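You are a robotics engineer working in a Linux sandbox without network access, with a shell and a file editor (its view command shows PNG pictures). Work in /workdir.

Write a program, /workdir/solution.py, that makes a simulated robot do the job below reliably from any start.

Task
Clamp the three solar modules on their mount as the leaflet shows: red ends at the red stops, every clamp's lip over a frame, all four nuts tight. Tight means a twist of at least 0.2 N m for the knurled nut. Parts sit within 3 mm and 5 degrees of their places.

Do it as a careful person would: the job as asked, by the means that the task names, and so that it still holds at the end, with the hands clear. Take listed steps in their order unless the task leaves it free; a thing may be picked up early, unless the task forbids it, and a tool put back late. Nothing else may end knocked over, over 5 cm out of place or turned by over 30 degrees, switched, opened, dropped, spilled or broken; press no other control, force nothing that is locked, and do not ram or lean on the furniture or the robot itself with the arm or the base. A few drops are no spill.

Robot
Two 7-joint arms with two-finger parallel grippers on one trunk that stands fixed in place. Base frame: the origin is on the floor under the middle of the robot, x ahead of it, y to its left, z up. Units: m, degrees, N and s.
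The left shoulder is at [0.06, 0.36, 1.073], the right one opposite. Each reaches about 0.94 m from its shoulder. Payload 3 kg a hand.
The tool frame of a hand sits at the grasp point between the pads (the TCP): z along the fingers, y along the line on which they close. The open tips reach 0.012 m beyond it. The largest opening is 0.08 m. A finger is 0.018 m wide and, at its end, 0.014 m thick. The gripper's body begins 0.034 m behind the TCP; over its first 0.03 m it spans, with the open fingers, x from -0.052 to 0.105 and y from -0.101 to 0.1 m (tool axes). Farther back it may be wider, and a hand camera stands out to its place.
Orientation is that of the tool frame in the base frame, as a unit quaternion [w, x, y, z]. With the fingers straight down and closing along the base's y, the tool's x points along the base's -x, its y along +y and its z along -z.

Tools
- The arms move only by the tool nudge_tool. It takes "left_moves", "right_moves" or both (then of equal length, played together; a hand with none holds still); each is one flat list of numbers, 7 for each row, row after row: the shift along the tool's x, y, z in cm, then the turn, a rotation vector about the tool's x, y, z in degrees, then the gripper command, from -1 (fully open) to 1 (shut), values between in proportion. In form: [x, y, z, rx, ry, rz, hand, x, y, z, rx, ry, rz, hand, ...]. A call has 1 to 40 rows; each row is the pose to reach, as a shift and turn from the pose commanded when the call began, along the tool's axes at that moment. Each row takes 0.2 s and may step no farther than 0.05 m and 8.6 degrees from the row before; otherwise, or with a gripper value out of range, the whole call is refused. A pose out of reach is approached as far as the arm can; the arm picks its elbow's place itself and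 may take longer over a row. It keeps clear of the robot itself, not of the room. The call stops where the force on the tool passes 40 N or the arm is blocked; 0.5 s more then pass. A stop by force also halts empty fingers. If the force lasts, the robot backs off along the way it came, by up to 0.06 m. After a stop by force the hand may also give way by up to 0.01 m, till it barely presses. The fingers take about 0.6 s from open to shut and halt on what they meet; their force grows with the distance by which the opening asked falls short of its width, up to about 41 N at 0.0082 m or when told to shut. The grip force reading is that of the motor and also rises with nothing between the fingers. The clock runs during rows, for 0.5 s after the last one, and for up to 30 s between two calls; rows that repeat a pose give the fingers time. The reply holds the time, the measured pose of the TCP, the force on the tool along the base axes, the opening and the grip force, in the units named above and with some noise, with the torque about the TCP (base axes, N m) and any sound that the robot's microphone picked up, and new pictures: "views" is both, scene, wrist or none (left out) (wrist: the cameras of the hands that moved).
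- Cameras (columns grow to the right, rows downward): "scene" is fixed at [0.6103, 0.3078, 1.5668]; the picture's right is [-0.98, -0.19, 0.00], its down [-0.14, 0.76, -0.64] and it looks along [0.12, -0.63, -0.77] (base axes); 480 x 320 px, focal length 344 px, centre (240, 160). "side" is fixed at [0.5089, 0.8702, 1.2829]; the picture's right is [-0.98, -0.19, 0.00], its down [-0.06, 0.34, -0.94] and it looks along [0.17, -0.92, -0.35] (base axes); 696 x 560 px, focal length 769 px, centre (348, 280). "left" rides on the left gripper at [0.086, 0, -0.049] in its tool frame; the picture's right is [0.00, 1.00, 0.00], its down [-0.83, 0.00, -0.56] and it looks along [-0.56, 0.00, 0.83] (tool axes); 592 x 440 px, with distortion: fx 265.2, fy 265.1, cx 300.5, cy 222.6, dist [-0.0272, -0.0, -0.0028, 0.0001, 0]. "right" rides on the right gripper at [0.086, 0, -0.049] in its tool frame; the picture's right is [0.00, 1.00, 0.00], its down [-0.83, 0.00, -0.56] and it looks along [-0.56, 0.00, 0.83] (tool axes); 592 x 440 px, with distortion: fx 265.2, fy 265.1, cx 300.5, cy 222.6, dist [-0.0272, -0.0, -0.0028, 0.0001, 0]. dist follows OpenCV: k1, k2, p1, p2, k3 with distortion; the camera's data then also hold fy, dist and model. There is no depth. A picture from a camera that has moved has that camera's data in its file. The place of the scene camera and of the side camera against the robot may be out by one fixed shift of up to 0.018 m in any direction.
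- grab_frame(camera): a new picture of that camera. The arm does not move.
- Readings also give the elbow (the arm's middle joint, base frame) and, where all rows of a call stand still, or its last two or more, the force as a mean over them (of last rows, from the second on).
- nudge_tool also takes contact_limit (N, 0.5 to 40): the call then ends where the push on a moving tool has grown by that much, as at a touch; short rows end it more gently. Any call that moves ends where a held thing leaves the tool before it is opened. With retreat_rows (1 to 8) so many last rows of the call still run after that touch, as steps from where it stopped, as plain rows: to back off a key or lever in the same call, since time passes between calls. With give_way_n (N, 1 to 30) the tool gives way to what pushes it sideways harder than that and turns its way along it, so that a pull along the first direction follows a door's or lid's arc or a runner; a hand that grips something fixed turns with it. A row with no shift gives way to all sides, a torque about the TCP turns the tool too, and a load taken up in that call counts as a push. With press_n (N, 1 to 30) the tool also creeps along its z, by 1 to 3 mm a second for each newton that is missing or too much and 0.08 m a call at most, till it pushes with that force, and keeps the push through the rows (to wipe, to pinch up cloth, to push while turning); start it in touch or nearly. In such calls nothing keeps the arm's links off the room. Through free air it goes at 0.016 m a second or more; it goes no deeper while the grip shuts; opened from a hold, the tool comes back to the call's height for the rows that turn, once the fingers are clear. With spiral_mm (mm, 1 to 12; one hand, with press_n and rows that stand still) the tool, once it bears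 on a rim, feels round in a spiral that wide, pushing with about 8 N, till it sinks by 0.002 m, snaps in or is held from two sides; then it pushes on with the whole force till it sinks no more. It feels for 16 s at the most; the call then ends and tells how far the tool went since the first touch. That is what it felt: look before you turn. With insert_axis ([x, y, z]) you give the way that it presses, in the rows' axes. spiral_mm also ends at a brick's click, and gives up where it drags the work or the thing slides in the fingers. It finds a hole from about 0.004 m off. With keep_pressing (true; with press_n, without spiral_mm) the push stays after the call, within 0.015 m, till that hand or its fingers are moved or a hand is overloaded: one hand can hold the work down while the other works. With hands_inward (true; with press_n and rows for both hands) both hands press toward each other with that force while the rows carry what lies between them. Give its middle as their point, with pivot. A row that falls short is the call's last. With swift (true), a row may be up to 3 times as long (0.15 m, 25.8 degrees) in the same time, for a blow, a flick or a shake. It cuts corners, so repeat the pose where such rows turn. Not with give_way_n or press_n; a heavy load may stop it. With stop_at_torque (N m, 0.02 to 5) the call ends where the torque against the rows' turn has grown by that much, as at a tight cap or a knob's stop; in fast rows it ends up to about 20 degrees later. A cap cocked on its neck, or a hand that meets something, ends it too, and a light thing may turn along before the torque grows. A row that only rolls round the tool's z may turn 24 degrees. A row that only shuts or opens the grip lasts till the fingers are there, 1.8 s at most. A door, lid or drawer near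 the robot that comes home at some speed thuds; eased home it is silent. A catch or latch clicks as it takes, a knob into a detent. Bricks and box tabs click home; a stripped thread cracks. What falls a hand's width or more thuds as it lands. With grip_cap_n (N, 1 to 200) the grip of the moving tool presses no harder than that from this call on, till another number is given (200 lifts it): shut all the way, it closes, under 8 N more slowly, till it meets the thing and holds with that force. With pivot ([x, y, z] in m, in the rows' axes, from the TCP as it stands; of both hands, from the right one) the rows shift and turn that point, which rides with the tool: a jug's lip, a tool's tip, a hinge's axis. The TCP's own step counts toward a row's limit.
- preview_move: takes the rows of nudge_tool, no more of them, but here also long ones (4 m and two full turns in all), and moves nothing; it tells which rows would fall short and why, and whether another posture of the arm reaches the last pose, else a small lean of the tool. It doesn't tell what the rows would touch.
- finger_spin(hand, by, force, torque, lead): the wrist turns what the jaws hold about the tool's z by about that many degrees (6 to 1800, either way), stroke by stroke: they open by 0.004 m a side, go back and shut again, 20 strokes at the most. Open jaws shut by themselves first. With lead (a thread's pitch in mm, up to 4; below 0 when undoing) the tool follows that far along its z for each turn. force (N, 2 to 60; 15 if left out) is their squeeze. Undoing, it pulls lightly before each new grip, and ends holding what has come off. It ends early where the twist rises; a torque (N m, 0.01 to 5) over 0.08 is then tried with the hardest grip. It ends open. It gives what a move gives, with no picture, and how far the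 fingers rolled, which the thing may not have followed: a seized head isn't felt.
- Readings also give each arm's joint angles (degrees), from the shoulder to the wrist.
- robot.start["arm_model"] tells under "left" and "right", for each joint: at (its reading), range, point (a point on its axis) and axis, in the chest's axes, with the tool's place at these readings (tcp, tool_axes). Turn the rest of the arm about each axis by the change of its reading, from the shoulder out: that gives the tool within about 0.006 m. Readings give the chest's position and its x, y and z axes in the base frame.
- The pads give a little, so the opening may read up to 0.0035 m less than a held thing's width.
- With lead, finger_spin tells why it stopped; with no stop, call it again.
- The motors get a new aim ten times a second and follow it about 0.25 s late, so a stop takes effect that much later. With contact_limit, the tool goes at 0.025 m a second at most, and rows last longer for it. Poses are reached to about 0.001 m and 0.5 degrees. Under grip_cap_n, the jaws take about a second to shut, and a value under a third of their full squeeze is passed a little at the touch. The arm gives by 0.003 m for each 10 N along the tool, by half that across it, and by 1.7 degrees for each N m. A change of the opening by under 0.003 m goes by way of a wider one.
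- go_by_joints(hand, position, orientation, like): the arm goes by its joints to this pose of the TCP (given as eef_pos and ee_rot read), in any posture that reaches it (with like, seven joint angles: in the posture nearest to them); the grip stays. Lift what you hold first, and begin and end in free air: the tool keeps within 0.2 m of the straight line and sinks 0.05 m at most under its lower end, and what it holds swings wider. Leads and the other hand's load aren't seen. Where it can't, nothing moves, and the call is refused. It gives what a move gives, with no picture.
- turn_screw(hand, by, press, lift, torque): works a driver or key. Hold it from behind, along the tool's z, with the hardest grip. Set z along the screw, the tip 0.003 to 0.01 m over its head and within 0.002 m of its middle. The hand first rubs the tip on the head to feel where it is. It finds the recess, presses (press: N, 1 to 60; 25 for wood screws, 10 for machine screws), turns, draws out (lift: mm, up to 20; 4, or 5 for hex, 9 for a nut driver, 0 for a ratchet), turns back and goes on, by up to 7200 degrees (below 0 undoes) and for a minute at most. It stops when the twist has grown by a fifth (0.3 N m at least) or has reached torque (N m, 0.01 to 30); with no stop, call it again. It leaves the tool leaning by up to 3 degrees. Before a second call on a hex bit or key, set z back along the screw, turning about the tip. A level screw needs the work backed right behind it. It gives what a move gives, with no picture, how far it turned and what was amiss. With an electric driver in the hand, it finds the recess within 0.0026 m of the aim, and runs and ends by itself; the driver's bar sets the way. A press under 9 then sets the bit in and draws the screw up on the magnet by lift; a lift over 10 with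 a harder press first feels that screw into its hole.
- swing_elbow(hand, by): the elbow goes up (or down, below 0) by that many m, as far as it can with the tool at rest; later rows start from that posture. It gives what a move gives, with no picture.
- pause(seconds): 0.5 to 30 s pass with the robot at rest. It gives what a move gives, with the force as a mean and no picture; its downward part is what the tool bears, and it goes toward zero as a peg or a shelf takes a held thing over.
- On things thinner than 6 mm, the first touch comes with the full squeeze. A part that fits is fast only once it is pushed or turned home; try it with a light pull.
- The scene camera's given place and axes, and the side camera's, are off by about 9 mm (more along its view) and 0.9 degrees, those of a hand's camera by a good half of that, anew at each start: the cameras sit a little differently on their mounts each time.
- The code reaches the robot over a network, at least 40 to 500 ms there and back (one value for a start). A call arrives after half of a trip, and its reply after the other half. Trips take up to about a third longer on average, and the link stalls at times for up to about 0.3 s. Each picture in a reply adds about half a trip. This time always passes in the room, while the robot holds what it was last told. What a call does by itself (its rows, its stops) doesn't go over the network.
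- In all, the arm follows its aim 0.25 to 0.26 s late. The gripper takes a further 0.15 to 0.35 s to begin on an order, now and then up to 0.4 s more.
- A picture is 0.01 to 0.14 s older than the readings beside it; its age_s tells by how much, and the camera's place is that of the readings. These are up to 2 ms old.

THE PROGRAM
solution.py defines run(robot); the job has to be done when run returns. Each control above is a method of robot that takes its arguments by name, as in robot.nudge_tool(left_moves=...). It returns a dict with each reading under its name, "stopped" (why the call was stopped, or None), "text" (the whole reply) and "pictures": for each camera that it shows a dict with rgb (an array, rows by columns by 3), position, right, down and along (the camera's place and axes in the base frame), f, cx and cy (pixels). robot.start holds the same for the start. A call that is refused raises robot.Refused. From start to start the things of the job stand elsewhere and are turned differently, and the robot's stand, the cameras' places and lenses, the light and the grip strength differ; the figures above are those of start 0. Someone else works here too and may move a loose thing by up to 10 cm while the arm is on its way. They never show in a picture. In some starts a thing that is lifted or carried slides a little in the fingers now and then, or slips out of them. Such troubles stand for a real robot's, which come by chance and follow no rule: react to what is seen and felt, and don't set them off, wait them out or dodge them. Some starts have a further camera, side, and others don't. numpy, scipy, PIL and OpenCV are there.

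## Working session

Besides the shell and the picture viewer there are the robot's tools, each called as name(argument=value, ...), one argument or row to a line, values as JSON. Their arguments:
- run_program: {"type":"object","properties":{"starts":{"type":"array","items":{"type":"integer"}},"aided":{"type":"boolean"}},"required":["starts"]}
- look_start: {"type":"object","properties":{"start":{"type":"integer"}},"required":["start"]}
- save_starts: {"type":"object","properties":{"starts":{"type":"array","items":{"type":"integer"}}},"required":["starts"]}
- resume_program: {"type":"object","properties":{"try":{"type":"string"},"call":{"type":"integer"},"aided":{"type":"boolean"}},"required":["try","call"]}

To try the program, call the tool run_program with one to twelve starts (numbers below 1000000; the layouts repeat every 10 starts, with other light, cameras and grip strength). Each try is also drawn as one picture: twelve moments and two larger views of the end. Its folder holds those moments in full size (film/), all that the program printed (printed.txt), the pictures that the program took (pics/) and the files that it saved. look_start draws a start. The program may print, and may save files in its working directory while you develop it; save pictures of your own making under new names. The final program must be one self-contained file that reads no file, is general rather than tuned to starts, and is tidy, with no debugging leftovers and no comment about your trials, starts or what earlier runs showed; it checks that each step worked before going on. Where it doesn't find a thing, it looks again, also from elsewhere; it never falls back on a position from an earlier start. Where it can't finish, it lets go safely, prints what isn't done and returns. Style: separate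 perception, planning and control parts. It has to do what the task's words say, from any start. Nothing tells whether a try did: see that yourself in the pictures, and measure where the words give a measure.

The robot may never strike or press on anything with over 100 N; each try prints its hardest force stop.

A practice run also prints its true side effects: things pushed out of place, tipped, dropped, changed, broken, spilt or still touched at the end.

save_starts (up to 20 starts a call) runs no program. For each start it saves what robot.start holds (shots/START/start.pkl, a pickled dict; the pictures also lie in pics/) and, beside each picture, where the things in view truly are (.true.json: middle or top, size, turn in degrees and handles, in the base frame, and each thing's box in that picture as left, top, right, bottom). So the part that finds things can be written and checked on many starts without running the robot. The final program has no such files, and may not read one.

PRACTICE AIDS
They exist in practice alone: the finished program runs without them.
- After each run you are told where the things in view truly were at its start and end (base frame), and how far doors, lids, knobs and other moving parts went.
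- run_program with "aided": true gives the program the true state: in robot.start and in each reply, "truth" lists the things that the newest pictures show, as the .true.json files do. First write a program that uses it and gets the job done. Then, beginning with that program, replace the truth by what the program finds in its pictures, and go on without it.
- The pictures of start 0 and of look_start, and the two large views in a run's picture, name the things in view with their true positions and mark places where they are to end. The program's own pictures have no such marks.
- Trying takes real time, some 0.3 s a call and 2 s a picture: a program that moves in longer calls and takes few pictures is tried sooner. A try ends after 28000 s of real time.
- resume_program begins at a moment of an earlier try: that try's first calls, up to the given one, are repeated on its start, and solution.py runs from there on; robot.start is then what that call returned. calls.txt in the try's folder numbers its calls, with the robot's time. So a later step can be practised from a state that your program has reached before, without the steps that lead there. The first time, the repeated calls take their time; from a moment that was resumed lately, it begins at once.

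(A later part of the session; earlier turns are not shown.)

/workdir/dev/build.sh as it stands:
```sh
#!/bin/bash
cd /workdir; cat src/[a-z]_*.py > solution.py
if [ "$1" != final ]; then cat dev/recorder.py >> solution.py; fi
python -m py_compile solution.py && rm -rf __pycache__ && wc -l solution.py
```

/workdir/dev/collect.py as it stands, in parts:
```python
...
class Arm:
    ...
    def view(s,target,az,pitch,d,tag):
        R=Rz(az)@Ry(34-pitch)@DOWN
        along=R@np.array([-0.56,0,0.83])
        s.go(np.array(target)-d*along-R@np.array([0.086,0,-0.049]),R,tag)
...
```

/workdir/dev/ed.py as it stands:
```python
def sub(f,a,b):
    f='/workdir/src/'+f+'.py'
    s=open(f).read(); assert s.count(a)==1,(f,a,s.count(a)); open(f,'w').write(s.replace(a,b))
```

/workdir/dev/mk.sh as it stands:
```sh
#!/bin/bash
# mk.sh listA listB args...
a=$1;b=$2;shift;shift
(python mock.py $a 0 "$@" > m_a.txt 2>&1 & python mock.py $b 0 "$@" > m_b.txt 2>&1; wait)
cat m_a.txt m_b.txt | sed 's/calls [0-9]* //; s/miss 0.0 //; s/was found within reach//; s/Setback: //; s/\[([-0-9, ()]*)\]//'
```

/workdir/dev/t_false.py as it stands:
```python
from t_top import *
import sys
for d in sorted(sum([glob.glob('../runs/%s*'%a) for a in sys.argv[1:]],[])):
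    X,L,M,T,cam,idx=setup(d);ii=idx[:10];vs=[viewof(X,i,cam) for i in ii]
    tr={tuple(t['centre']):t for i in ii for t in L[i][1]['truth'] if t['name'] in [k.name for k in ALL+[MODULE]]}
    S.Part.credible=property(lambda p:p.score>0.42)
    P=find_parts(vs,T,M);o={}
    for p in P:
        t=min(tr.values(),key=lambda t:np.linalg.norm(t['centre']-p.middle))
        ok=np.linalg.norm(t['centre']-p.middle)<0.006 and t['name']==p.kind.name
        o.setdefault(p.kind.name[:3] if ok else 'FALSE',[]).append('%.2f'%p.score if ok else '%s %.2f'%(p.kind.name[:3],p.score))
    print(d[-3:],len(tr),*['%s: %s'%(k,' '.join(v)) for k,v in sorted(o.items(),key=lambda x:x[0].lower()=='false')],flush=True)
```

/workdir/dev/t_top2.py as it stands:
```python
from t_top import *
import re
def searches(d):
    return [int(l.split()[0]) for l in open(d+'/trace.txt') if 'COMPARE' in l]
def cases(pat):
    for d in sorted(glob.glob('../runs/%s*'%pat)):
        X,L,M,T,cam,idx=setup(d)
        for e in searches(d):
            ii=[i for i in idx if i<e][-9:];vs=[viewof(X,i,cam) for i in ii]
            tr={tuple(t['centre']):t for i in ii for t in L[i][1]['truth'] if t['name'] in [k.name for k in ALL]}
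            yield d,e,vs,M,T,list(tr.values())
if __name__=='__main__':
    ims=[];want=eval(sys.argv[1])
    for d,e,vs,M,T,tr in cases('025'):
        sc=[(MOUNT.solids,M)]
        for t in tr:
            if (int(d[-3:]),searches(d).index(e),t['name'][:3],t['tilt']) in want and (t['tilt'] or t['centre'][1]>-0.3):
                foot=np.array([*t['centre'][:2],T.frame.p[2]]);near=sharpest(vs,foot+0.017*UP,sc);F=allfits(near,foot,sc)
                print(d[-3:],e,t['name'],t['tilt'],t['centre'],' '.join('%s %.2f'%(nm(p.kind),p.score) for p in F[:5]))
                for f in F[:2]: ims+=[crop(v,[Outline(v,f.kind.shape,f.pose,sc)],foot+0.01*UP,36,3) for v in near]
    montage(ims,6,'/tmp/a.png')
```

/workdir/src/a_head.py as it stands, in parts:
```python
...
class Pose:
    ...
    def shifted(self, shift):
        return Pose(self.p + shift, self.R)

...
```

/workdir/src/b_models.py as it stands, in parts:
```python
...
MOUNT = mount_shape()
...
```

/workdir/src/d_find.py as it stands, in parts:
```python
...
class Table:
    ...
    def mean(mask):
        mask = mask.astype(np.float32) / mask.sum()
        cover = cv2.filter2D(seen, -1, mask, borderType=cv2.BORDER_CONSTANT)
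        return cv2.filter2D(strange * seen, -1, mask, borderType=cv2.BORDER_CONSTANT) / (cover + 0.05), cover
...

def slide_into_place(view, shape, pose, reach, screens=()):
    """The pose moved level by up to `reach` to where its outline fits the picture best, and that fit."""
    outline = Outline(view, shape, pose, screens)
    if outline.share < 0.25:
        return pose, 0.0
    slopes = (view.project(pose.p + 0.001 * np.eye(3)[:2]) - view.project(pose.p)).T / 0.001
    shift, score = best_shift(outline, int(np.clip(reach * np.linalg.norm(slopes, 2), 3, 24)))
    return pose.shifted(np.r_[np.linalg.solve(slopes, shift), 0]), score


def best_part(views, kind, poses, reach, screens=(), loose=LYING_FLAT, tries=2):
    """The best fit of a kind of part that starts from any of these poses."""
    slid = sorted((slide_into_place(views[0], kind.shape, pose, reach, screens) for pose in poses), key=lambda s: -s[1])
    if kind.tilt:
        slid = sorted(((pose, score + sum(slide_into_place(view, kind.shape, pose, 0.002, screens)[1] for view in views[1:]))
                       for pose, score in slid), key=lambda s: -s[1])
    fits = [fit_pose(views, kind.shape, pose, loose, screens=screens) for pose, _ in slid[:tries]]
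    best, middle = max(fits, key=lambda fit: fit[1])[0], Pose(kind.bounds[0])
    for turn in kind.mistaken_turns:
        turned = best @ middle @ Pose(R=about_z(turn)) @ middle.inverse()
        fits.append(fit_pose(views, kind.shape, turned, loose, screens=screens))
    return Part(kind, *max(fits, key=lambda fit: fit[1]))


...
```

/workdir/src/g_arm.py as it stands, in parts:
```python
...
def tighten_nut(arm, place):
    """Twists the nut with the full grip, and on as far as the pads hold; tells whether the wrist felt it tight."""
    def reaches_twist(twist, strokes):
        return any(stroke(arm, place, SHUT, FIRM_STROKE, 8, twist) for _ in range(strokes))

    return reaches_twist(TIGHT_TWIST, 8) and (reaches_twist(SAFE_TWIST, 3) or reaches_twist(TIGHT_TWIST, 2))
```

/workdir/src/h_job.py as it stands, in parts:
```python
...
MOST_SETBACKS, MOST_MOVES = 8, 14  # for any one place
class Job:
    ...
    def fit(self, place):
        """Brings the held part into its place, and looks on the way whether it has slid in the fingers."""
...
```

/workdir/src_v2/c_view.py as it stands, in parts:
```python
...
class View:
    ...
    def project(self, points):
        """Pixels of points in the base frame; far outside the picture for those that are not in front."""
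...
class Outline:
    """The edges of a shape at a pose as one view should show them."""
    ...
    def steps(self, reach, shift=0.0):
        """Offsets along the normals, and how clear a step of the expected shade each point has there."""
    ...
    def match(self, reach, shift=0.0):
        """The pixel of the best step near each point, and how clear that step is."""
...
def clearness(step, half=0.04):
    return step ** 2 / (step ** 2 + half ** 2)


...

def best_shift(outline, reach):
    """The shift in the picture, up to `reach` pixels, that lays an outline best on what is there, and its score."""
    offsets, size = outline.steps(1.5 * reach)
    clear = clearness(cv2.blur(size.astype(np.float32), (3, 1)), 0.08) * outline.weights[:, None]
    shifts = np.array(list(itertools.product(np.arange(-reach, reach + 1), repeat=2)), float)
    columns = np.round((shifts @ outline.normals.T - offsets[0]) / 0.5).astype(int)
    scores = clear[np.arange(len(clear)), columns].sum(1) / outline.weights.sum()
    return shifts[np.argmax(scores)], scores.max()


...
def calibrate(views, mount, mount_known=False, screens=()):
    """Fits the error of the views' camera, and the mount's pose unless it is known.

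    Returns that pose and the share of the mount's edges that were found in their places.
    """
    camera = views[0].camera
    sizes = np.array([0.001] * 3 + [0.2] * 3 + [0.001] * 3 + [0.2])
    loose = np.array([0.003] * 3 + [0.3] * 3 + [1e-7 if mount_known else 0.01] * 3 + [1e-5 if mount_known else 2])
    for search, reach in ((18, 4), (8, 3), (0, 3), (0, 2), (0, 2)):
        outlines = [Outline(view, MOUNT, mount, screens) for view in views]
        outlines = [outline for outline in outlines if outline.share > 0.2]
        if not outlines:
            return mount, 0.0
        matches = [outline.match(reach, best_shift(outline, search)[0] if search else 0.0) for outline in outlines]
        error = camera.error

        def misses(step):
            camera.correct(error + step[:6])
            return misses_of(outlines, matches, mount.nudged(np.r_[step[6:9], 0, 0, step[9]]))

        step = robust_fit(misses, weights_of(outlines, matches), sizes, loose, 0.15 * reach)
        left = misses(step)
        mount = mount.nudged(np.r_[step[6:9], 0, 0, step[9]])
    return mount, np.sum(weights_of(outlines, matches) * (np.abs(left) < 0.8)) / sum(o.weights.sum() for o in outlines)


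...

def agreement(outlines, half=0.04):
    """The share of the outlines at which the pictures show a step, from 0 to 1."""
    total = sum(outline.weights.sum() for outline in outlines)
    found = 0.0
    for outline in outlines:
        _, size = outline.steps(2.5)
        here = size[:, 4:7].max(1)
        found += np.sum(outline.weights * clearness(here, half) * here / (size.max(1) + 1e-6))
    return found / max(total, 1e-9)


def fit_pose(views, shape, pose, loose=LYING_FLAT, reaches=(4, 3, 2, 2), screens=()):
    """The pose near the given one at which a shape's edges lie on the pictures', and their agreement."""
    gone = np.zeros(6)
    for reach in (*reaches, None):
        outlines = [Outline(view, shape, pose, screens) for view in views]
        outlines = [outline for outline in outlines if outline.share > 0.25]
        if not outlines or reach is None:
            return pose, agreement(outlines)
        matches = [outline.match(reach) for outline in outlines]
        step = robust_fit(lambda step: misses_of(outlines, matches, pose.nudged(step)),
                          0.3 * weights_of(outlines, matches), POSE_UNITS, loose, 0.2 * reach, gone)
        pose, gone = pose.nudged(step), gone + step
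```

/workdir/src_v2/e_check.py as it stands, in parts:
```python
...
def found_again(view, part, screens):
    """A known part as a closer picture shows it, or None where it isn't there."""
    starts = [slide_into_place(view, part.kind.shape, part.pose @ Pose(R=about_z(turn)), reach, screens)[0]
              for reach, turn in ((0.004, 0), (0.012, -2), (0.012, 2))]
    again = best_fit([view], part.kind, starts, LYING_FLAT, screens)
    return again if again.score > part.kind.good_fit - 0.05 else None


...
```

```bash
cd /workdir/dev; python - <<'E'
from ed import sub
sub('c_view','''def best_shift(outline, reach):
    """The shift in the picture, up to `reach` pixels, that lays an outline best on what is there, and its score."""
    offsets, size = outline.steps(1.5 * reach)
    clear = clearness(cv2.blur(size.astype(np.float32), (3, 1)), 0.08) * outline.weights[:, None]
    shifts = np.array(list(itertools.product(np.arange(-reach, reach + 1), repeat=2)), float)
    columns = np.round((shifts @ outline.normals.T - offsets[0]) / 0.5).astype(int)
    scores = clear[np.arange(len(clear)), columns].sum(1) / outline.weights.sum()
    return shifts[np.argmax(scores)], scores.max()
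''','''@cache
def whole_shifts(reach):
    return np.array(list(itertools.product(np.arange(-reach, reach + 1), repeat=2)), float)


def shift_scores(outline, shifts):
    """How well an outline lies on what is there, for each of these shifts in the picture."""
    offsets, size = outline.steps(np.ceil(np.linalg.norm(shifts, axis=1).max()))
    clear = clearness(cv2.blur(size.astype(np.float32), (3, 1)), 0.08) * outline.weights[:, None]
    columns = np.round((shifts @ outline.normals.T - offsets[0]) / 0.5).astype(int)
    return clear[np.arange(len(clear)), columns].sum(1) / outline.weights.sum()
''')
sub('c_view','''        matches = [outline.match(reach, best_shift(outline, search)[0] if search else 0.0) for outline in outlines]
''','''        shifts = whole_shifts(search)
        matches = [outline.match(reach, shifts[np.argmax(shift_scores(outline, shifts))]) for outline in outlines]
''')
sub('d_find','''def slide_into_place(view, shape, pose, reach, screens=()):
    """The pose moved level by up to `reach` to where its outline fits the picture best, and that fit."""
    outline = Outline(view, shape, pose, screens)
    if outline.share < 0.25:
        return pose, 0.0
    slopes = (view.project(pose.p + 0.001 * np.eye(3)[:2]) - view.project(pose.p)).T / 0.001
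    shift, score = best_shift(outline, int(np.clip(reach * np.linalg.norm(slopes, 2), 3, 24)))
    return pose.shifted(np.r_[np.linalg.solve(slopes, shift), 0]), score
''','''def slide_into_place(views, shape, pose, reach, screens=()):
    """The pose moved level by up to `reach` to where its outline fits the pictures best, and that fit."""
    outlines = outlines_in(views, shape, pose, screens)
    if not outlines:
        return pose, 0.0
    slopes = [(outline.view.project(pose.p + 0.001 * np.eye(3)[:2]) - outline.view.project(pose.p)) / 0.001
              for outline in outlines]
    pixel = max(1 / np.linalg.norm(slopes[0], 2), reach / 24)
    shifts = pixel * whole_shifts(max(int(reach / pixel), 3))
    scores = np.mean([shift_scores(outline, shifts @ slope) for outline, slope in zip(outlines, slopes)], 0)
    return pose.shifted(np.r_[shifts[np.argmax(scores)], 0]), scores.max()
''')
sub('d_find','''    slid = sorted((slide_into_place(views[0], kind.shape, pose, reach, screens) for pose in poses), key=lambda s: -s[1])
    if kind.tilt:
        slid = sorted(((pose, score + sum(slide_into_place(view, kind.shape, pose, 0.002, screens)[1] for view in views[1:]))
                       for pose, score in slid), key=lambda s: -s[1])
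''','''    slid = [slide_into_place(views if kind.tilt else views[:1], kind.shape, pose, reach, screens) for pose in poses]
    slid.sort(key=lambda found: -found[1])
''')
sub('c_view','''def agreement(outlines, half=0.04):''','''def outlines_in(views, shape, pose, screens):
    """The shape's outlines in the views that show enough of it."""
    return [outline for outline in (Outline(view, shape, pose, screens) for view in views) if outline.share > 0.25]


def agreement(outlines, half=0.04):''')
sub('c_view','''        outlines = [Outline(view, shape, pose, screens) for view in views]
        outlines = [outline for outline in outlines if outline.share > 0.25]
''','''        outlines = outlines_in(views, shape, pose, screens)
''')
sub('c_view','''        outlines = [Outline(view, MOUNT, mount, screens) for view in views]
        outlines = [outline for outline in outlines if outline.share > 0.2]
''','''        outlines = outlines_in(views, MOUNT, mount, screens)
''')
sub('e_check','slide_into_place(view, part.kind','slide_into_place([view], part.kind')
sub('e_check','slide_into_place(view, kind.shape','slide_into_place([view], kind.shape')
E
OMP_NUM_THREADS=1 python t_top3.py
```

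```text
103 84 25s knu180 0.71, MISSED knu180, FALSE knu49 0.67
103 116 24s knu49 0.66, knu180 0.66
103 146 16s knu180 0.70
103 176 15s knu90 0.67
103 209 9s 
105 92 73s end-90 0.64, mid180x 0.84, knu49 0.58, knu180 0.68
105 122 60s end-90 0.54, mid180x 0.80, end0 0.64, knu180 0.69
105 152 50s end-90 0.58, mid180x 0.81, end0 0.68, knu49 0.65
105 189 44s end-90 0.56, mid180x 0.80, end0 0.71
105 219 32s end-90 0.68, end0 0.69
105 250 29s end0 0.71
105 280 27s end-90 0.69
105 313 22s end0 0.68
107 84 42s end64 0.86, knu90 0.63, knu180 0.70
107 114 17s knu90 0.57, knu180 0.69
107 147 17s knu90 0.65, knu49 0.77
107 181 37s end0 0.72, knu90 0.57
107 213 12s 
104 173 47s end-90x 0.76, MISSED knu90, knu49 0.74, FALSE knu49 0.54
104 191 46s end-90x 0.81, knu90 0.55, knu49 0.70
112 230 24s knu49 0.69
115 275 45s end180 0.67
```

```bash
cd /workdir/dev; python - <<'E'
from ed import sub
sub('f_plan','''    tight: bool = False

''','''    tight: bool = False
    tightenings: int = 0

''')
sub('h_job','''        place.tight = tighten_nut(arm, place)
''','''        place.tight = tighten_nut(arm, place)
        place.tightenings += 1
''')
sub('h_job','''MOST_SETBACKS, MOST_MOVES = 8, 14  # for any one place''','''MOST_SETBACKS, MOST_MOVES, MOST_TIGHTENINGS = 8, 14, 2  # for any one place''')
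sub('h_job','''    def do(self):
''','''    def next_place(self):
        """The first place that isn't done; a nut that won't get tight doesn't hold up the others."""
        return next((place for place in self.scene.places
                     if not place.done and not (place.filled and place.tightenings >= MOST_TIGHTENINGS)), None)

    def do(self):
''')
sub('h_job','''        while not all(place.done for place in self.scene.places):
            place = next(place for place in self.scene.places if not place.done)
''','''        while place := self.next_place():
''')
E
./mk.sh 0,1,2,3,4 5,6,7,8,9 0 0; OMP_NUM_THREADS=1 python t_false.py 022_start11 | cut -c1-130; ./build.sh
```

```text
0 t642 cpu29 room 0.176 lim 26 posts 4 left 0 [-6, -27]  
1 t683 cpu28 room 0.176 lim 12 posts 4 left 1 [-61, -16]  
2 t696 cpu34 room 0.175 lim 11 posts 12 left 1 [-22, -29]  
3 t609 cpu31 room 0.177 lim 26 posts 4 left 0 [10, -21]  
4 t650 cpu32 room 0.178 lim 18 posts 6 left 0 [-25, -17]  
5 t675 cpu24 room 0.177 lim 15 posts 5 left 1 [-35, -8]  
6 t704 cpu32 room 0.177 lim 15 posts 4 left 1 [-40, -19, -21]  
7 t674 cpu34 room 0.187 lim 21 posts 5 left 0 [-18, -18, -9]  
8 t591 cpu19 room 0.177 lim 20 posts 7 left 0 []  
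9 t646 cpu45 room 0.187 lim 16 posts 6 left 0 [-35, -60]  
112 11 sol: 0.93 0.90 0.86 end: 0.85 0.73 knu: 0.91 0.89 0.89 0.87 mid: 0.89 0.88
113 11 end: 0.85 0.83 sol: 0.87 0.84 0.82 mid: 0.93 0.91 knu: 0.92 0.86 0.86 0.83
114 11 sol: 0.87 0.84 0.81 end: 0.83 0.77 mid: 0.90 0.86 knu: 0.90 0.90 0.87 0.87
115 11 sol: 0.91 0.86 0.77 mid: 0.91 0.83 knu: 0.89 0.89 0.86 0.85 end: 0.77 0.74
116 11 end: 0.91 0.80 knu: 0.94 0.92 0.86 0.86 sol: 0.82 0.82 0.81 mid: 0.87 0.85
117 11 sol: 0.92 0.88 0.82 end: 0.82 0.81 mid: 0.90 0.88 knu: 0.91 0.87 0.86 0.86
118 11 end: 0.81 0.68 sol: 0.82 0.74 0.71 mid: 0.90 0.83 knu: 0.90 0.86 0.85 0.84
119 11 end: 0.94 0.83 sol: 0.92 0.88 0.86 knu: 0.92 0.89 0.89 0.89 mid: 0.87 0.86
2196 solution.py
```

run_program(
  starts=[124,125,126,127,128,129,130,131,132,133,134,135],
  aided=true,
)

```text
start 124: the program ran to its end; ended at 1100 s after 390 calls; force stops 0; side effects: none; picture: runs/026_start124/film.png
truly, at the start (base frame, m): solar module middle [0.837, 0.028, 0.747], turned -160.0 degrees; solar module middle [0.693, -0.477, 0.747], turned 83.0 degrees; solar module middle [0.779, -0.598, 0.747], turned -64.0 degrees; end clamp middle [0.674, -0.015, 0.749], turned -153.0 degrees; mid clamp middle [0.617, 0.048, 0.747], turned 159.0 degrees; mid clamp middle [0.652, -0.152, 0.747], turned 94.0 degrees; end clamp middle [0.676, -0.204, 0.749], turned 87.0 degrees; knurled nut middle [0.644, -0.369, 0.748], turned 162.0 degrees; knurled nut middle [0.605, -0.201, 0.748], turned 166.0 degrees; knurled nut middle [0.572, -0.285, 0.748], turned 161.0 degrees; knurled nut middle [0.577, -0.39, 0.748], turned 49.0 degrees
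truly, at the end (base frame, m): solar module middle [0.791, -0.156, 0.777], turned -90.0 degrees; solar module middle [0.79, -0.23, 0.777], turned 90.0 degrees; solar module middle [0.79, -0.305, 0.777], turned -90.0 degrees; end clamp middle [0.79, -0.121, 0.779], turned -90.0 degrees; mid clamp middle [0.791, -0.268, 0.78], turned -91.0 degrees; mid clamp middle [0.791, -0.193, 0.78], turned 89.0 degrees; end clamp middle [0.79, -0.338, 0.779], turned 90.0 degrees; knurled nut middle [0.79, -0.118, 0.796], turned 65.0 degrees; knurled nut middle [0.79, -0.267, 0.796], turned 165.0 degrees; knurled nut middle [0.79, -0.193, 0.796], turned 20.0 degrees; knurled nut middle [0.79, -0.343, 0.796], turned -73.0 degrees
Done: all parts sit, all nuts are tight.
strokes 9t!ssst! 9t!ssst! 8!t!ssst! 9!t!ssst!

start 125: the program ran to its end; ended at 1205 s after 417 calls; force stops 0; side effects: none; picture: runs/026_start125/film.png
truly, at the start (base frame, m): solar module middle [0.847, 0.043, 0.747], turned -106.0 degrees; solar module middle [0.795, -0.431, 0.747], turned -106.0 degrees; solar module middle [0.744, -0.568, 0.747], turned 158.0 degrees; end clamp middle [0.624, 0.09, 0.749], turned 140.0 degrees; mid clamp middle [0.587, 0.004, 0.747], turned 146.0 degrees; mid clamp middle [0.691, -0.203, 0.747], turned 18.0 degrees; end clamp middle [0.694, -0.285, 0.749], turned -173.0 degrees; knurled nut middle [0.55, -0.226, 0.748], turned -37.0 degrees; knurled nut middle [0.551, -0.297, 0.748], turned 161.0 degrees; knurled nut middle [0.623, -0.407, 0.748], turned -87.0 degrees; knurled nut middle [0.549, -0.374, 0.748], turned -160.0 degrees
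truly, at the end (base frame, m): solar module middle [0.79, -0.155, 0.777], turned -90.0 degrees; solar module middle [0.791, -0.305, 0.777], turned -90.0 degrees; solar module middle [0.791, -0.23, 0.777], turned 90.0 degrees; end clamp middle [0.79, -0.122, 0.779], turned -90.0 degrees; mid clamp middle [0.79, -0.267, 0.78], turned -91.0 degrees; mid clamp middle [0.791, -0.192, 0.78], turned 91.0 degrees; end clamp middle [0.791, -0.338, 0.779], turned 90.0 degrees; knurled nut middle [0.79, -0.343, 0.796], turned -135.0 degrees; knurled nut middle [0.79, -0.267, 0.796], turned 162.0 degrees; knurled nut middle [0.79, -0.117, 0.796], turned 174.0 degrees; knurled nut middle [0.79, -0.193, 0.796], turned 124.0 degrees
Setback: the fingers did not close on the knurled nut.
Done: all parts sit, all nuts are tight.
strokes 9!t!ssst! 9!t!s! 8!t!s! 8!t!ssst!

start 126: the program ran to its end; ended at 988 s after 364 calls; force stops 0; side effects: none; picture: runs/026_start126/film.png
truly, at the start (base frame, m): solar module middle [0.826, 0.043, 0.747], turned 116.0 degrees; solar module middle [0.906, -0.463, 0.747], turned -90.0 degrees; solar module middle [0.731, -0.551, 0.747], turned 111.0 degrees; end clamp middle [0.563, 0.06, 0.749], turned 54.0 degrees; mid clamp middle [0.601, -0.103, 0.747], turned 30.0 degrees; mid clamp middle [0.59, -0.027, 0.747], turned -157.0 degrees; end clamp middle [0.557, -0.195, 0.749], turned 77.0 degrees; knurled nut middle [0.756, -0.145, 0.748], turned 91.0 degrees; knurled nut middle [0.751, -0.319, 0.748], turned 85.0 degrees; knurled nut middle [0.611, -0.336, 0.748], turned -164.0 degrees; knurled nut middle [0.668, -0.449, 0.748], turned 67.0 degrees
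truly, at the end (base frame, m): solar module middle [0.791, -0.155, 0.777], turned -90.0 degrees; solar module middle [0.79, -0.305, 0.777], turned -90.0 degrees; solar module middle [0.791, -0.23, 0.777], turned 90.0 degrees; end clamp middle [0.791, -0.121, 0.779], turned -90.0 degrees; mid clamp middle [0.791, -0.192, 0.78], turned 91.0 degrees; mid clamp middle [0.791, -0.267, 0.78], turned -89.0 degrees; end clamp middle [0.791, -0.339, 0.779], turned 90.0 degrees; knurled nut middle [0.79, -0.342, 0.796], turned -83.0 degrees; knurled nut middle [0.79, -0.118, 0.796], turned 48.0 degrees; knurled nut middle [0.79, -0.193, 0.796], turned 79.0 degrees; knurled nut middle [0.79, -0.267, 0.796], turned 69.0 degrees
Done: all parts sit, all nuts are tight.
strokes 8!t!s! 8!t!s! 8!t!s! 8!t!s!

start 127: the program ran to its end; ended at 904 s after 355 calls; force stops 0; side effects: none; picture: runs/026_start127/film.png
truly, at the start (base frame, m): solar module middle [0.751, 0.014, 0.747], turned -133.0 degrees; solar module middle [0.703, -0.443, 0.747], turned -88.0 degrees; solar module middle [0.688, -0.588, 0.747], turned -140.0 degrees; end clamp middle [0.631, -0.041, 0.749], turned -40.0 degrees; mid clamp middle [0.545, -0.073, 0.747], turned 5.0 degrees; mid clamp middle [0.654, -0.157, 0.747], turned -83.0 degrees; end clamp middle [0.644, -0.226, 0.749], turned 41.0 degrees; knurled nut middle [0.573, -0.253, 0.748], turned 58.0 degrees; knurled nut middle [0.614, -0.35, 0.748], turned -73.0 degrees; knurled nut middle [0.632, -0.283, 0.748], turned 93.0 degrees; knurled nut middle [0.593, -0.427, 0.748], turned -171.0 degrees
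truly, at the end (base frame, m): solar module middle [0.79, -0.305, 0.777], turned -90.0 degrees; solar module middle [0.791, -0.23, 0.777], turned 90.0 degrees; solar module middle [0.791, -0.155, 0.777], turned -90.0 degrees; end clamp middle [0.79, -0.12, 0.779], turned -90.0 degrees; mid clamp middle [0.791, -0.268, 0.78], turned 91.0 degrees; mid clamp middle [0.791, -0.192, 0.78], turned -90.0 degrees; end clamp middle [0.791, -0.339, 0.779], turned 90.0 degrees; knurled nut middle [0.79, -0.267, 0.796], turned 68.0 degrees; knurled nut middle [0.79, -0.342, 0.796], turned 178.0 degrees; knurled nut middle [0.79, -0.118, 0.796], turned 54.0 degrees; knurled nut middle [0.79, -0.193, 0.796], turned 52.0 degrees
Setback: the fingers did not close on the end clamp.
Done: all parts sit, all nuts are tight.
strokes 8!t!s! 8!t!s! 8!t!s! 8!t!s!

start 128: the program ran to its end; ended at 1101 s after 401 calls; force stops 0; side effects: none; picture: runs/026_start128/film.png
truly, at the start (base frame, m): solar module middle [0.863, 0.066, 0.747], turned 35.0 degrees; solar module middle [0.776, -0.393, 0.747], turned -85.0 degrees; solar module middle [0.848, -0.48, 0.747], turned -87.0 degrees; end clamp middle [0.673, 0.13, 0.749], turned -65.0 degrees; mid clamp middle [0.683, 0.005, 0.747], turned 106.0 degrees; mid clamp middle [0.654, -0.111, 0.747], turned 100.0 degrees; end clamp middle [0.58, -0.154, 0.749], turned 156.0 degrees; knurled nut middle [0.645, -0.185, 0.748], turned 148.0 degrees; knurled nut middle [0.755, -0.2, 0.748], turned -135.0 degrees; knurled nut middle [0.684, -0.267, 0.748], turned -118.0 degrees; knurled nut middle [0.632, -0.26, 0.748], turned -4.0 degrees
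truly, at the end (base frame, m): solar module middle [0.79, -0.105, 0.777], turned -90.0 degrees; solar module middle [0.791, -0.255, 0.777], turned -90.0 degrees; solar module middle [0.789, -0.181, 0.777], turned 90.0 degrees; end clamp middle [0.791, -0.071, 0.779], turned -90.0 degrees; mid clamp middle [0.791, -0.218, 0.78], turned -89.0 degrees; mid clamp middle [0.789, -0.142, 0.78], turned 91.0 degrees; end clamp middle [0.791, -0.289, 0.779], turned 90.0 degrees; knurled nut middle [0.79, -0.293, 0.796], turned -38.0 degrees; knurled nut middle [0.79, -0.143, 0.796], turned 116.0 degrees; knurled nut middle [0.79, -0.067, 0.796], turned -148.0 degrees; knurled nut middle [0.79, -0.217, 0.796], turned -41.0 degrees
Setback: the fingers met something on their way to the solar module.
Done: all parts sit, all nuts are tight.
strokes 8!t!s! 8!t!s! 8!t!s! 8!t!s!

start 129: the program ran to its end; ended at 934 s after 350 calls; force stops 0; side effects: none; picture: runs/026_start129/film.png
truly, at the start (base frame, m): solar module middle [0.832, 0.049, 0.747], turned -96.0 degrees; solar module middle [0.802, -0.462, 0.747], turned -71.0 degrees; solar module middle [0.655, -0.596, 0.747], turned 158.0 degrees; end clamp middle [0.6, 0.077, 0.749], turned -152.0 degrees; mid clamp middle [0.67, -0.04, 0.747], turned 17.0 degrees; mid clamp middle [0.868, -0.032, 0.747], turned -13.0 degrees; end clamp middle [0.653, -0.106, 0.749], turned 80.0 degrees; knurled nut middle [0.646, -0.176, 0.748], turned 126.0 degrees; knurled nut middle [0.619, -0.265, 0.748], turned 56.0 degrees; knurled nut middle [0.669, -0.418, 0.748], turned -92.0 degrees; knurled nut middle [0.552, -0.358, 0.748], turned -93.0 degrees
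truly, at the end (base frame, m): solar module middle [0.79, -0.231, 0.777], turned 90.0 degrees; solar module middle [0.791, -0.305, 0.777], turned -90.0 degrees; solar module middle [0.79, -0.155, 0.777], turned -90.0 degrees; end clamp middle [0.791, -0.12, 0.779], turned -90.0 degrees; mid clamp middle [0.79, -0.192, 0.78], turned 91.0 degrees; mid clamp middle [0.791, -0.268, 0.78], turned 91.0 degrees; end clamp middle [0.79, -0.338, 0.779], turned 90.0 degrees; knurled nut middle [0.79, -0.118, 0.796], turned 93.0 degrees; knurled nut middle [0.79, -0.343, 0.796], turned -117.0 degrees; knurled nut middle [0.79, -0.193, 0.796], turned 145.0 degrees; knurled nut middle [0.79, -0.267, 0.796], turned -86.0 degrees
Done: all parts sit, all nuts are tight.
strokes 8!t!s! 8!t!s! 8!t!s! 8!t!s!

start 130: the program ran to its end; ended at 984 s after 376 calls; force stops 0; side effects: none; picture: runs/026_start130/film.png
truly, at the start (base frame, m): solar module middle [0.726, 0.013, 0.747], turned 99.0 degrees; solar module middle [0.845, -0.468, 0.747], turned -91.0 degrees; solar module middle [0.724, -0.609, 0.747], turned -108.0 degrees; end clamp middle [0.557, -0.025, 0.749], turned 45.0 degrees; mid clamp middle [0.577, -0.217, 0.747], turned -155.0 degrees; mid clamp middle [0.667, -0.156, 0.747], turned -158.0 degrees; end clamp middle [0.636, -0.306, 0.749], turned 123.0 degrees; knurled nut middle [0.641, -0.22, 0.748], turned 105.0 degrees; knurled nut middle [0.664, -0.444, 0.748], turned 22.0 degrees; knurled nut middle [0.754, -0.301, 0.748], turned 36.0 degrees; knurled nut middle [0.556, -0.475, 0.748], turned -130.0 degrees
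truly, at the end (base frame, m): solar module middle [0.789, -0.23, 0.777], turned 91.0 degrees; solar module middle [0.79, -0.305, 0.777], turned -90.0 degrees; solar module middle [0.789, -0.155, 0.777], turned -90.0 degrees; end clamp middle [0.791, -0.34, 0.779], turned 90.0 degrees; mid clamp middle [0.791, -0.193, 0.78], turned -89.0 degrees; mid clamp middle [0.79, -0.268, 0.78], turned -89.0 degrees; end clamp middle [0.79, -0.121, 0.779], turned -90.0 degrees; knurled nut middle [0.79, -0.117, 0.796], turned 79.0 degrees; knurled nut middle [0.79, -0.267, 0.796], turned 30.0 degrees; knurled nut middle [0.79, -0.342, 0.796], turned -49.0 degrees; knurled nut middle [0.79, -0.193, 0.796], turned 95.0 degrees
Setback: the fingers met something on their way to the solar module.
Done: all parts sit, all nuts are tight.
strokes 8!t!s! 8!t!s! 8!t!s! 8!t!s!

start 131: the program ran to its end; ended at 1340 s after 526 calls; force stops 0; side effects: none; picture: runs/026_start131/film.png
truly, at the start (base frame, m): solar module middle [0.818, -0.027, 0.747], turned 83.0 degrees; solar module middle [0.712, -0.447, 0.747], turned -91.0 degrees; solar module middle [0.75, -0.585, 0.747], turned -29.0 degrees; end clamp middle [0.866, 0.063, 0.749], turned 44.0 degrees; mid clamp middle [0.639, -0.12, 0.747], turned 79.0 degrees; mid clamp middle [0.561, -0.015, 0.747], turned -179.0 degrees; end clamp middle [0.561, -0.284, 0.749], turned -124.0 degrees; knurled nut middle [0.674, -0.248, 0.748], turned -12.0 degrees; knurled nut middle [0.625, -0.325, 0.748], turned 16.0 degrees; knurled nut middle [0.608, -0.439, 0.748], turned 51.0 degrees; knurled nut middle [0.577, -0.509, 0.748], turned 42.0 degrees
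truly, at the end (base frame, m): solar module middle [0.791, -0.155, 0.777], turned -90.0 degrees; solar module middle [0.789, -0.229, 0.777], turned 90.0 degrees; solar module middle [0.79, -0.305, 0.777], turned -90.0 degrees; end clamp middle [0.79, -0.338, 0.779], turned 90.0 degrees; mid clamp middle [0.791, -0.192, 0.78], turned 90.0 degrees; mid clamp middle [0.79, -0.268, 0.78], turned -89.0 degrees; end clamp middle [0.791, -0.122, 0.779], turned -90.0 degrees; knurled nut middle [0.79, -0.343, 0.796], turned -37.0 degrees; knurled nut middle [0.79, -0.117, 0.796], turned 8.0 degrees; knurled nut middle [0.79, -0.267, 0.796], turned 51.0 degrees; knurled nut middle [0.79, -0.193, 0.796], turned -71.0 degrees
Setback: the solar module slipped out of the fingers.
Setback: the hand can't bring the solar module to its place as it is held.
Setback: the knurled nut slipped out of the fingers.
Done: all parts sit, all nuts are tight.
strokes 8!t!s! 8!t!s! 8!t!s! 8!t!s!

start 132: the program ran to its end; ended at 974 s after 340 calls; force stops 0; side effects: none; picture: runs/026_start132/film.png
truly, at the start (base frame, m): solar module middle [0.687, 0.008, 0.747], turned -97.0 degrees; solar module middle [0.795, -0.429, 0.747], turned 105.0 degrees; solar module middle [0.75, -0.579, 0.747], turned -18.0 degrees; end clamp middle [0.567, 0.08, 0.749], turned 135.0 degrees; mid clamp middle [0.609, -0.08, 0.747], turned -45.0 degrees; mid clamp middle [0.602, -0.203, 0.747], turned -19.0 degrees; end clamp middle [0.691, -0.214, 0.749], turned 2.0 degrees; knurled nut middle [0.696, -0.271, 0.748], turned -2.0 degrees; knurled nut middle [0.625, -0.295, 0.748], turned -111.0 degrees; knurled nut middle [0.612, -0.379, 0.748], turned 51.0 degrees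; knurled nut middle [0.671, -0.464, 0.748], turned -131.0 degrees
truly, at the end (base frame, m): solar module middle [0.791, -0.231, 0.777], turned 90.0 degrees; solar module middle [0.79, -0.155, 0.777], turned -90.0 degrees; solar module middle [0.791, -0.305, 0.777], turned -90.0 degrees; end clamp middle [0.79, -0.12, 0.779], turned -90.0 degrees; mid clamp middle [0.789, -0.268, 0.78], turned 91.0 degrees; mid clamp middle [0.791, -0.193, 0.78], turned -89.0 degrees; end clamp middle [0.79, -0.34, 0.779], turned 90.0 degrees; knurled nut middle [0.79, -0.118, 0.796], turned -14.0 degrees; knurled nut middle [0.79, -0.342, 0.796], turned -175.0 degrees; knurled nut middle [0.79, -0.193, 0.796], turned -70.0 degrees; knurled nut middle [0.79, -0.267, 0.796], turned -127.0 degrees
Done: all parts sit, all nuts are tight.
strokes 8!t!s! 8!t!s! 8!t!s! 8!t!s!

start 133: the program ran to its end; ended at 972 s after 376 calls; force stops 0; side effects: none; picture: runs/026_start133/film.png
truly, at the start (base frame, m): solar module middle [0.804, 0.063, 0.747], turned 128.0 degrees; solar module middle [0.828, -0.416, 0.747], turned -65.0 degrees; solar module middle [0.742, -0.538, 0.747], turned -88.0 degrees; end clamp middle [0.623, -0.009, 0.749], turned -154.0 degrees; mid clamp middle [0.599, -0.098, 0.747], turned 115.0 degrees; mid clamp middle [0.685, -0.082, 0.747], turned -73.0 degrees; end clamp middle [0.625, -0.195, 0.749], turned 71.0 degrees; knurled nut middle [0.758, -0.214, 0.748], turned 103.0 degrees; knurled nut middle [0.613, -0.317, 0.748], turned -120.0 degrees; knurled nut middle [0.643, -0.373, 0.748], turned 123.0 degrees; knurled nut middle [0.584, -0.369, 0.748], turned -171.0 degrees
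truly, at the end (base frame, m): solar module middle [0.791, -0.105, 0.777], turned -90.0 degrees; solar module middle [0.79, -0.18, 0.777], turned 90.0 degrees; solar module middle [0.79, -0.255, 0.777], turned -90.0 degrees; end clamp middle [0.791, -0.07, 0.779], turned -90.0 degrees; mid clamp middle [0.791, -0.217, 0.78], turned -89.0 degrees; mid clamp middle [0.791, -0.142, 0.78], turned 91.0 degrees; end clamp middle [0.79, -0.289, 0.779], turned 90.0 degrees; knurled nut middle [0.79, -0.068, 0.796], turned 48.0 degrees; knurled nut middle [0.79, -0.217, 0.796], turned -106.0 degrees; knurled nut middle [0.79, -0.143, 0.796], turned -14.0 degrees; knurled nut middle [0.79, -0.292, 0.796], turned 66.0 degrees
Done: all parts sit, all nuts are tight.
strokes 8!t!s! 8!t!s! 8!t!s! 8!t!s!

start 134: the program ran to its end; ended at 662 s after 230 calls; force stops 0; side effects: none; picture: runs/026_start134/film.png
truly, at the start (base frame, m): solar module middle [0.837, 0.028, 0.747], turned -160.0 degrees; solar module middle [0.693, -0.477, 0.747], turned 83.0 degrees; solar module middle [0.779, -0.598, 0.747], turned -64.0 degrees; end clamp middle [0.674, -0.015, 0.749], turned -153.0 degrees; mid clamp middle [0.617, 0.048, 0.747], turned 159.0 degrees; mid clamp middle [0.652, -0.152, 0.747], turned 94.0 degrees; end clamp middle [0.676, -0.204, 0.749], turned 87.0 degrees; knurled nut middle [0.644, -0.369, 0.748], turned 162.0 degrees; knurled nut middle [0.605, -0.201, 0.748], turned 166.0 degrees; knurled nut middle [0.572, -0.285, 0.748], turned 161.0 degrees; knurled nut middle [0.577, -0.39, 0.748], turned 49.0 degrees
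truly, at the end (base frame, m): solar module middle [0.839, 0.036, 0.747], turned -161.0 degrees; solar module middle [0.791, -0.229, 0.777], turned 90.0 degrees; solar module middle [0.791, -0.305, 0.777], turned -91.0 degrees; end clamp middle [0.674, -0.015, 0.749], turned -153.0 degrees; mid clamp middle [0.617, 0.048, 0.747], turned 159.0 degrees; mid clamp middle [0.652, -0.152, 0.747], turned 94.0 degrees; end clamp middle [0.676, -0.204, 0.749], turned 87.0 degrees; knurled nut middle [0.644, -0.369, 0.748], turned 162.0 degrees; knurled nut middle [0.605, -0.201, 0.748], turned 166.0 degrees; knurled nut middle [0.572, -0.285, 0.748], turned 161.0 degrees; knurled nut middle [0.577, -0.39, 0.748], turned 49.0 degrees
Setback: the fingers did not close on the solar module.
Setback: no solar module was found within reach.
Setback: no solar module was found within reach.
Setback: no solar module was found within reach.
Setback: no solar module was found within reach.
Setback: no solar module was found within reach.
Setback: no solar module was found within reach.
Setback: no solar module was found within reach.
Setback: no solar module was found within reach.
Stopping: gave up on solar module 3.
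Not done: solar module 3 is not in place; mid clamp 1 is not in place; mid clamp 2 is not in place; end clamp 2 is not in place; end clamp 1 is not in place; knurled nut 2 is not in place; knurled nut 3 is not in place; knurled nut 1 is not in place; knurled nut 4 is not in place.
strokes

start 135: the program ran to its end; ended at 1246 s after 446 calls; force stops 0; side effects: none; picture: runs/026_start135/film.png
truly, at the start (base frame, m): solar module middle [0.847, 0.043, 0.747], turned -106.0 degrees; solar module middle [0.795, -0.431, 0.747], turned -106.0 degrees; solar module middle [0.744, -0.568, 0.747], turned 158.0 degrees; end clamp middle [0.624, 0.09, 0.749], turned 140.0 degrees; mid clamp middle [0.587, 0.004, 0.747], turned 146.0 degrees; mid clamp middle [0.691, -0.203, 0.747], turned 18.0 degrees; end clamp middle [0.694, -0.285, 0.749], turned -173.0 degrees; knurled nut middle [0.55, -0.226, 0.748], turned -37.0 degrees; knurled nut middle [0.551, -0.297, 0.748], turned 161.0 degrees; knurled nut middle [0.623, -0.407, 0.748], turned -87.0 degrees; knurled nut middle [0.549, -0.374, 0.748], turned -160.0 degrees
truly, at the end (base frame, m): solar module middle [0.791, -0.155, 0.777], turned -90.0 degrees; solar module middle [0.791, -0.305, 0.777], turned -90.0 degrees; solar module middle [0.79, -0.231, 0.777], turned 90.0 degrees; end clamp middle [0.791, -0.12, 0.779], turned -90.0 degrees; mid clamp middle [0.789, -0.268, 0.78], turned -89.0 degrees; mid clamp middle [0.79, -0.192, 0.78], turned 91.0 degrees; end clamp middle [0.791, -0.338, 0.779], turned 90.0 degrees; knurled nut middle [0.79, -0.118, 0.796], turned -108.0 degrees; knurled nut middle [0.79, -0.193, 0.796], turned 35.0 degrees; knurled nut middle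 [0.79, -0.343, 0.796], turned -128.0 degrees; knurled nut middle [0.79, -0.267, 0.796], turned -155.0 degrees
Setback: the solar module slipped out of the fingers.
Setback: the mid clamp slipped out of the fingers.
Done: all parts sit, all nuts are tight.
strokes 9!t!s! 9!t!s! 8!t!s! 8!t!s!
```

```bash
cd /workdir && wc -l src/*.py && ls runs | tail -15 && grep -n "" runs/026_start134/printed.txt | head -80
```

```text
  276 src/a_head.py
  157 src/b_models.py
  283 src/c_view.py
  238 src/d_find.py
   54 src/e_check.py
  558 src/f_plan.py
  215 src/g_arm.py
  333 src/h_job.py
 2114 total
025_start103
025_start105
025_start107
026_start124
026_start125
026_start126
026_start127
026_start128
026_start129
026_start130
026_start131
026_start132
026_start133
026_start134
026_start135
1:Setback: the fingers did not close on the solar module.
2:Setback: no solar module was found within reach.
3:Setback: no solar module was found within reach.
4:Setback: no solar module was found within reach.
5:Setback: no solar module was found within reach.
6:Setback: no solar module was found within reach.
7:Setback: no solar module was found within reach.
8:Setback: no solar module was found within reach.
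9:Setback: no solar module was found within reach.
10:Stopping: gave up on solar module 3.
11:Not done: solar module 3 is not in place; mid clamp 1 is not in place; mid clamp 2 is not in place; end clamp 2 is not in place; end clamp 1 is not in place; knurled nut 2 is not in place; knurled nut 3 is not in place; knurled nut 1 is not in place; knurled nut 4 is not in place.
12:strokes
```

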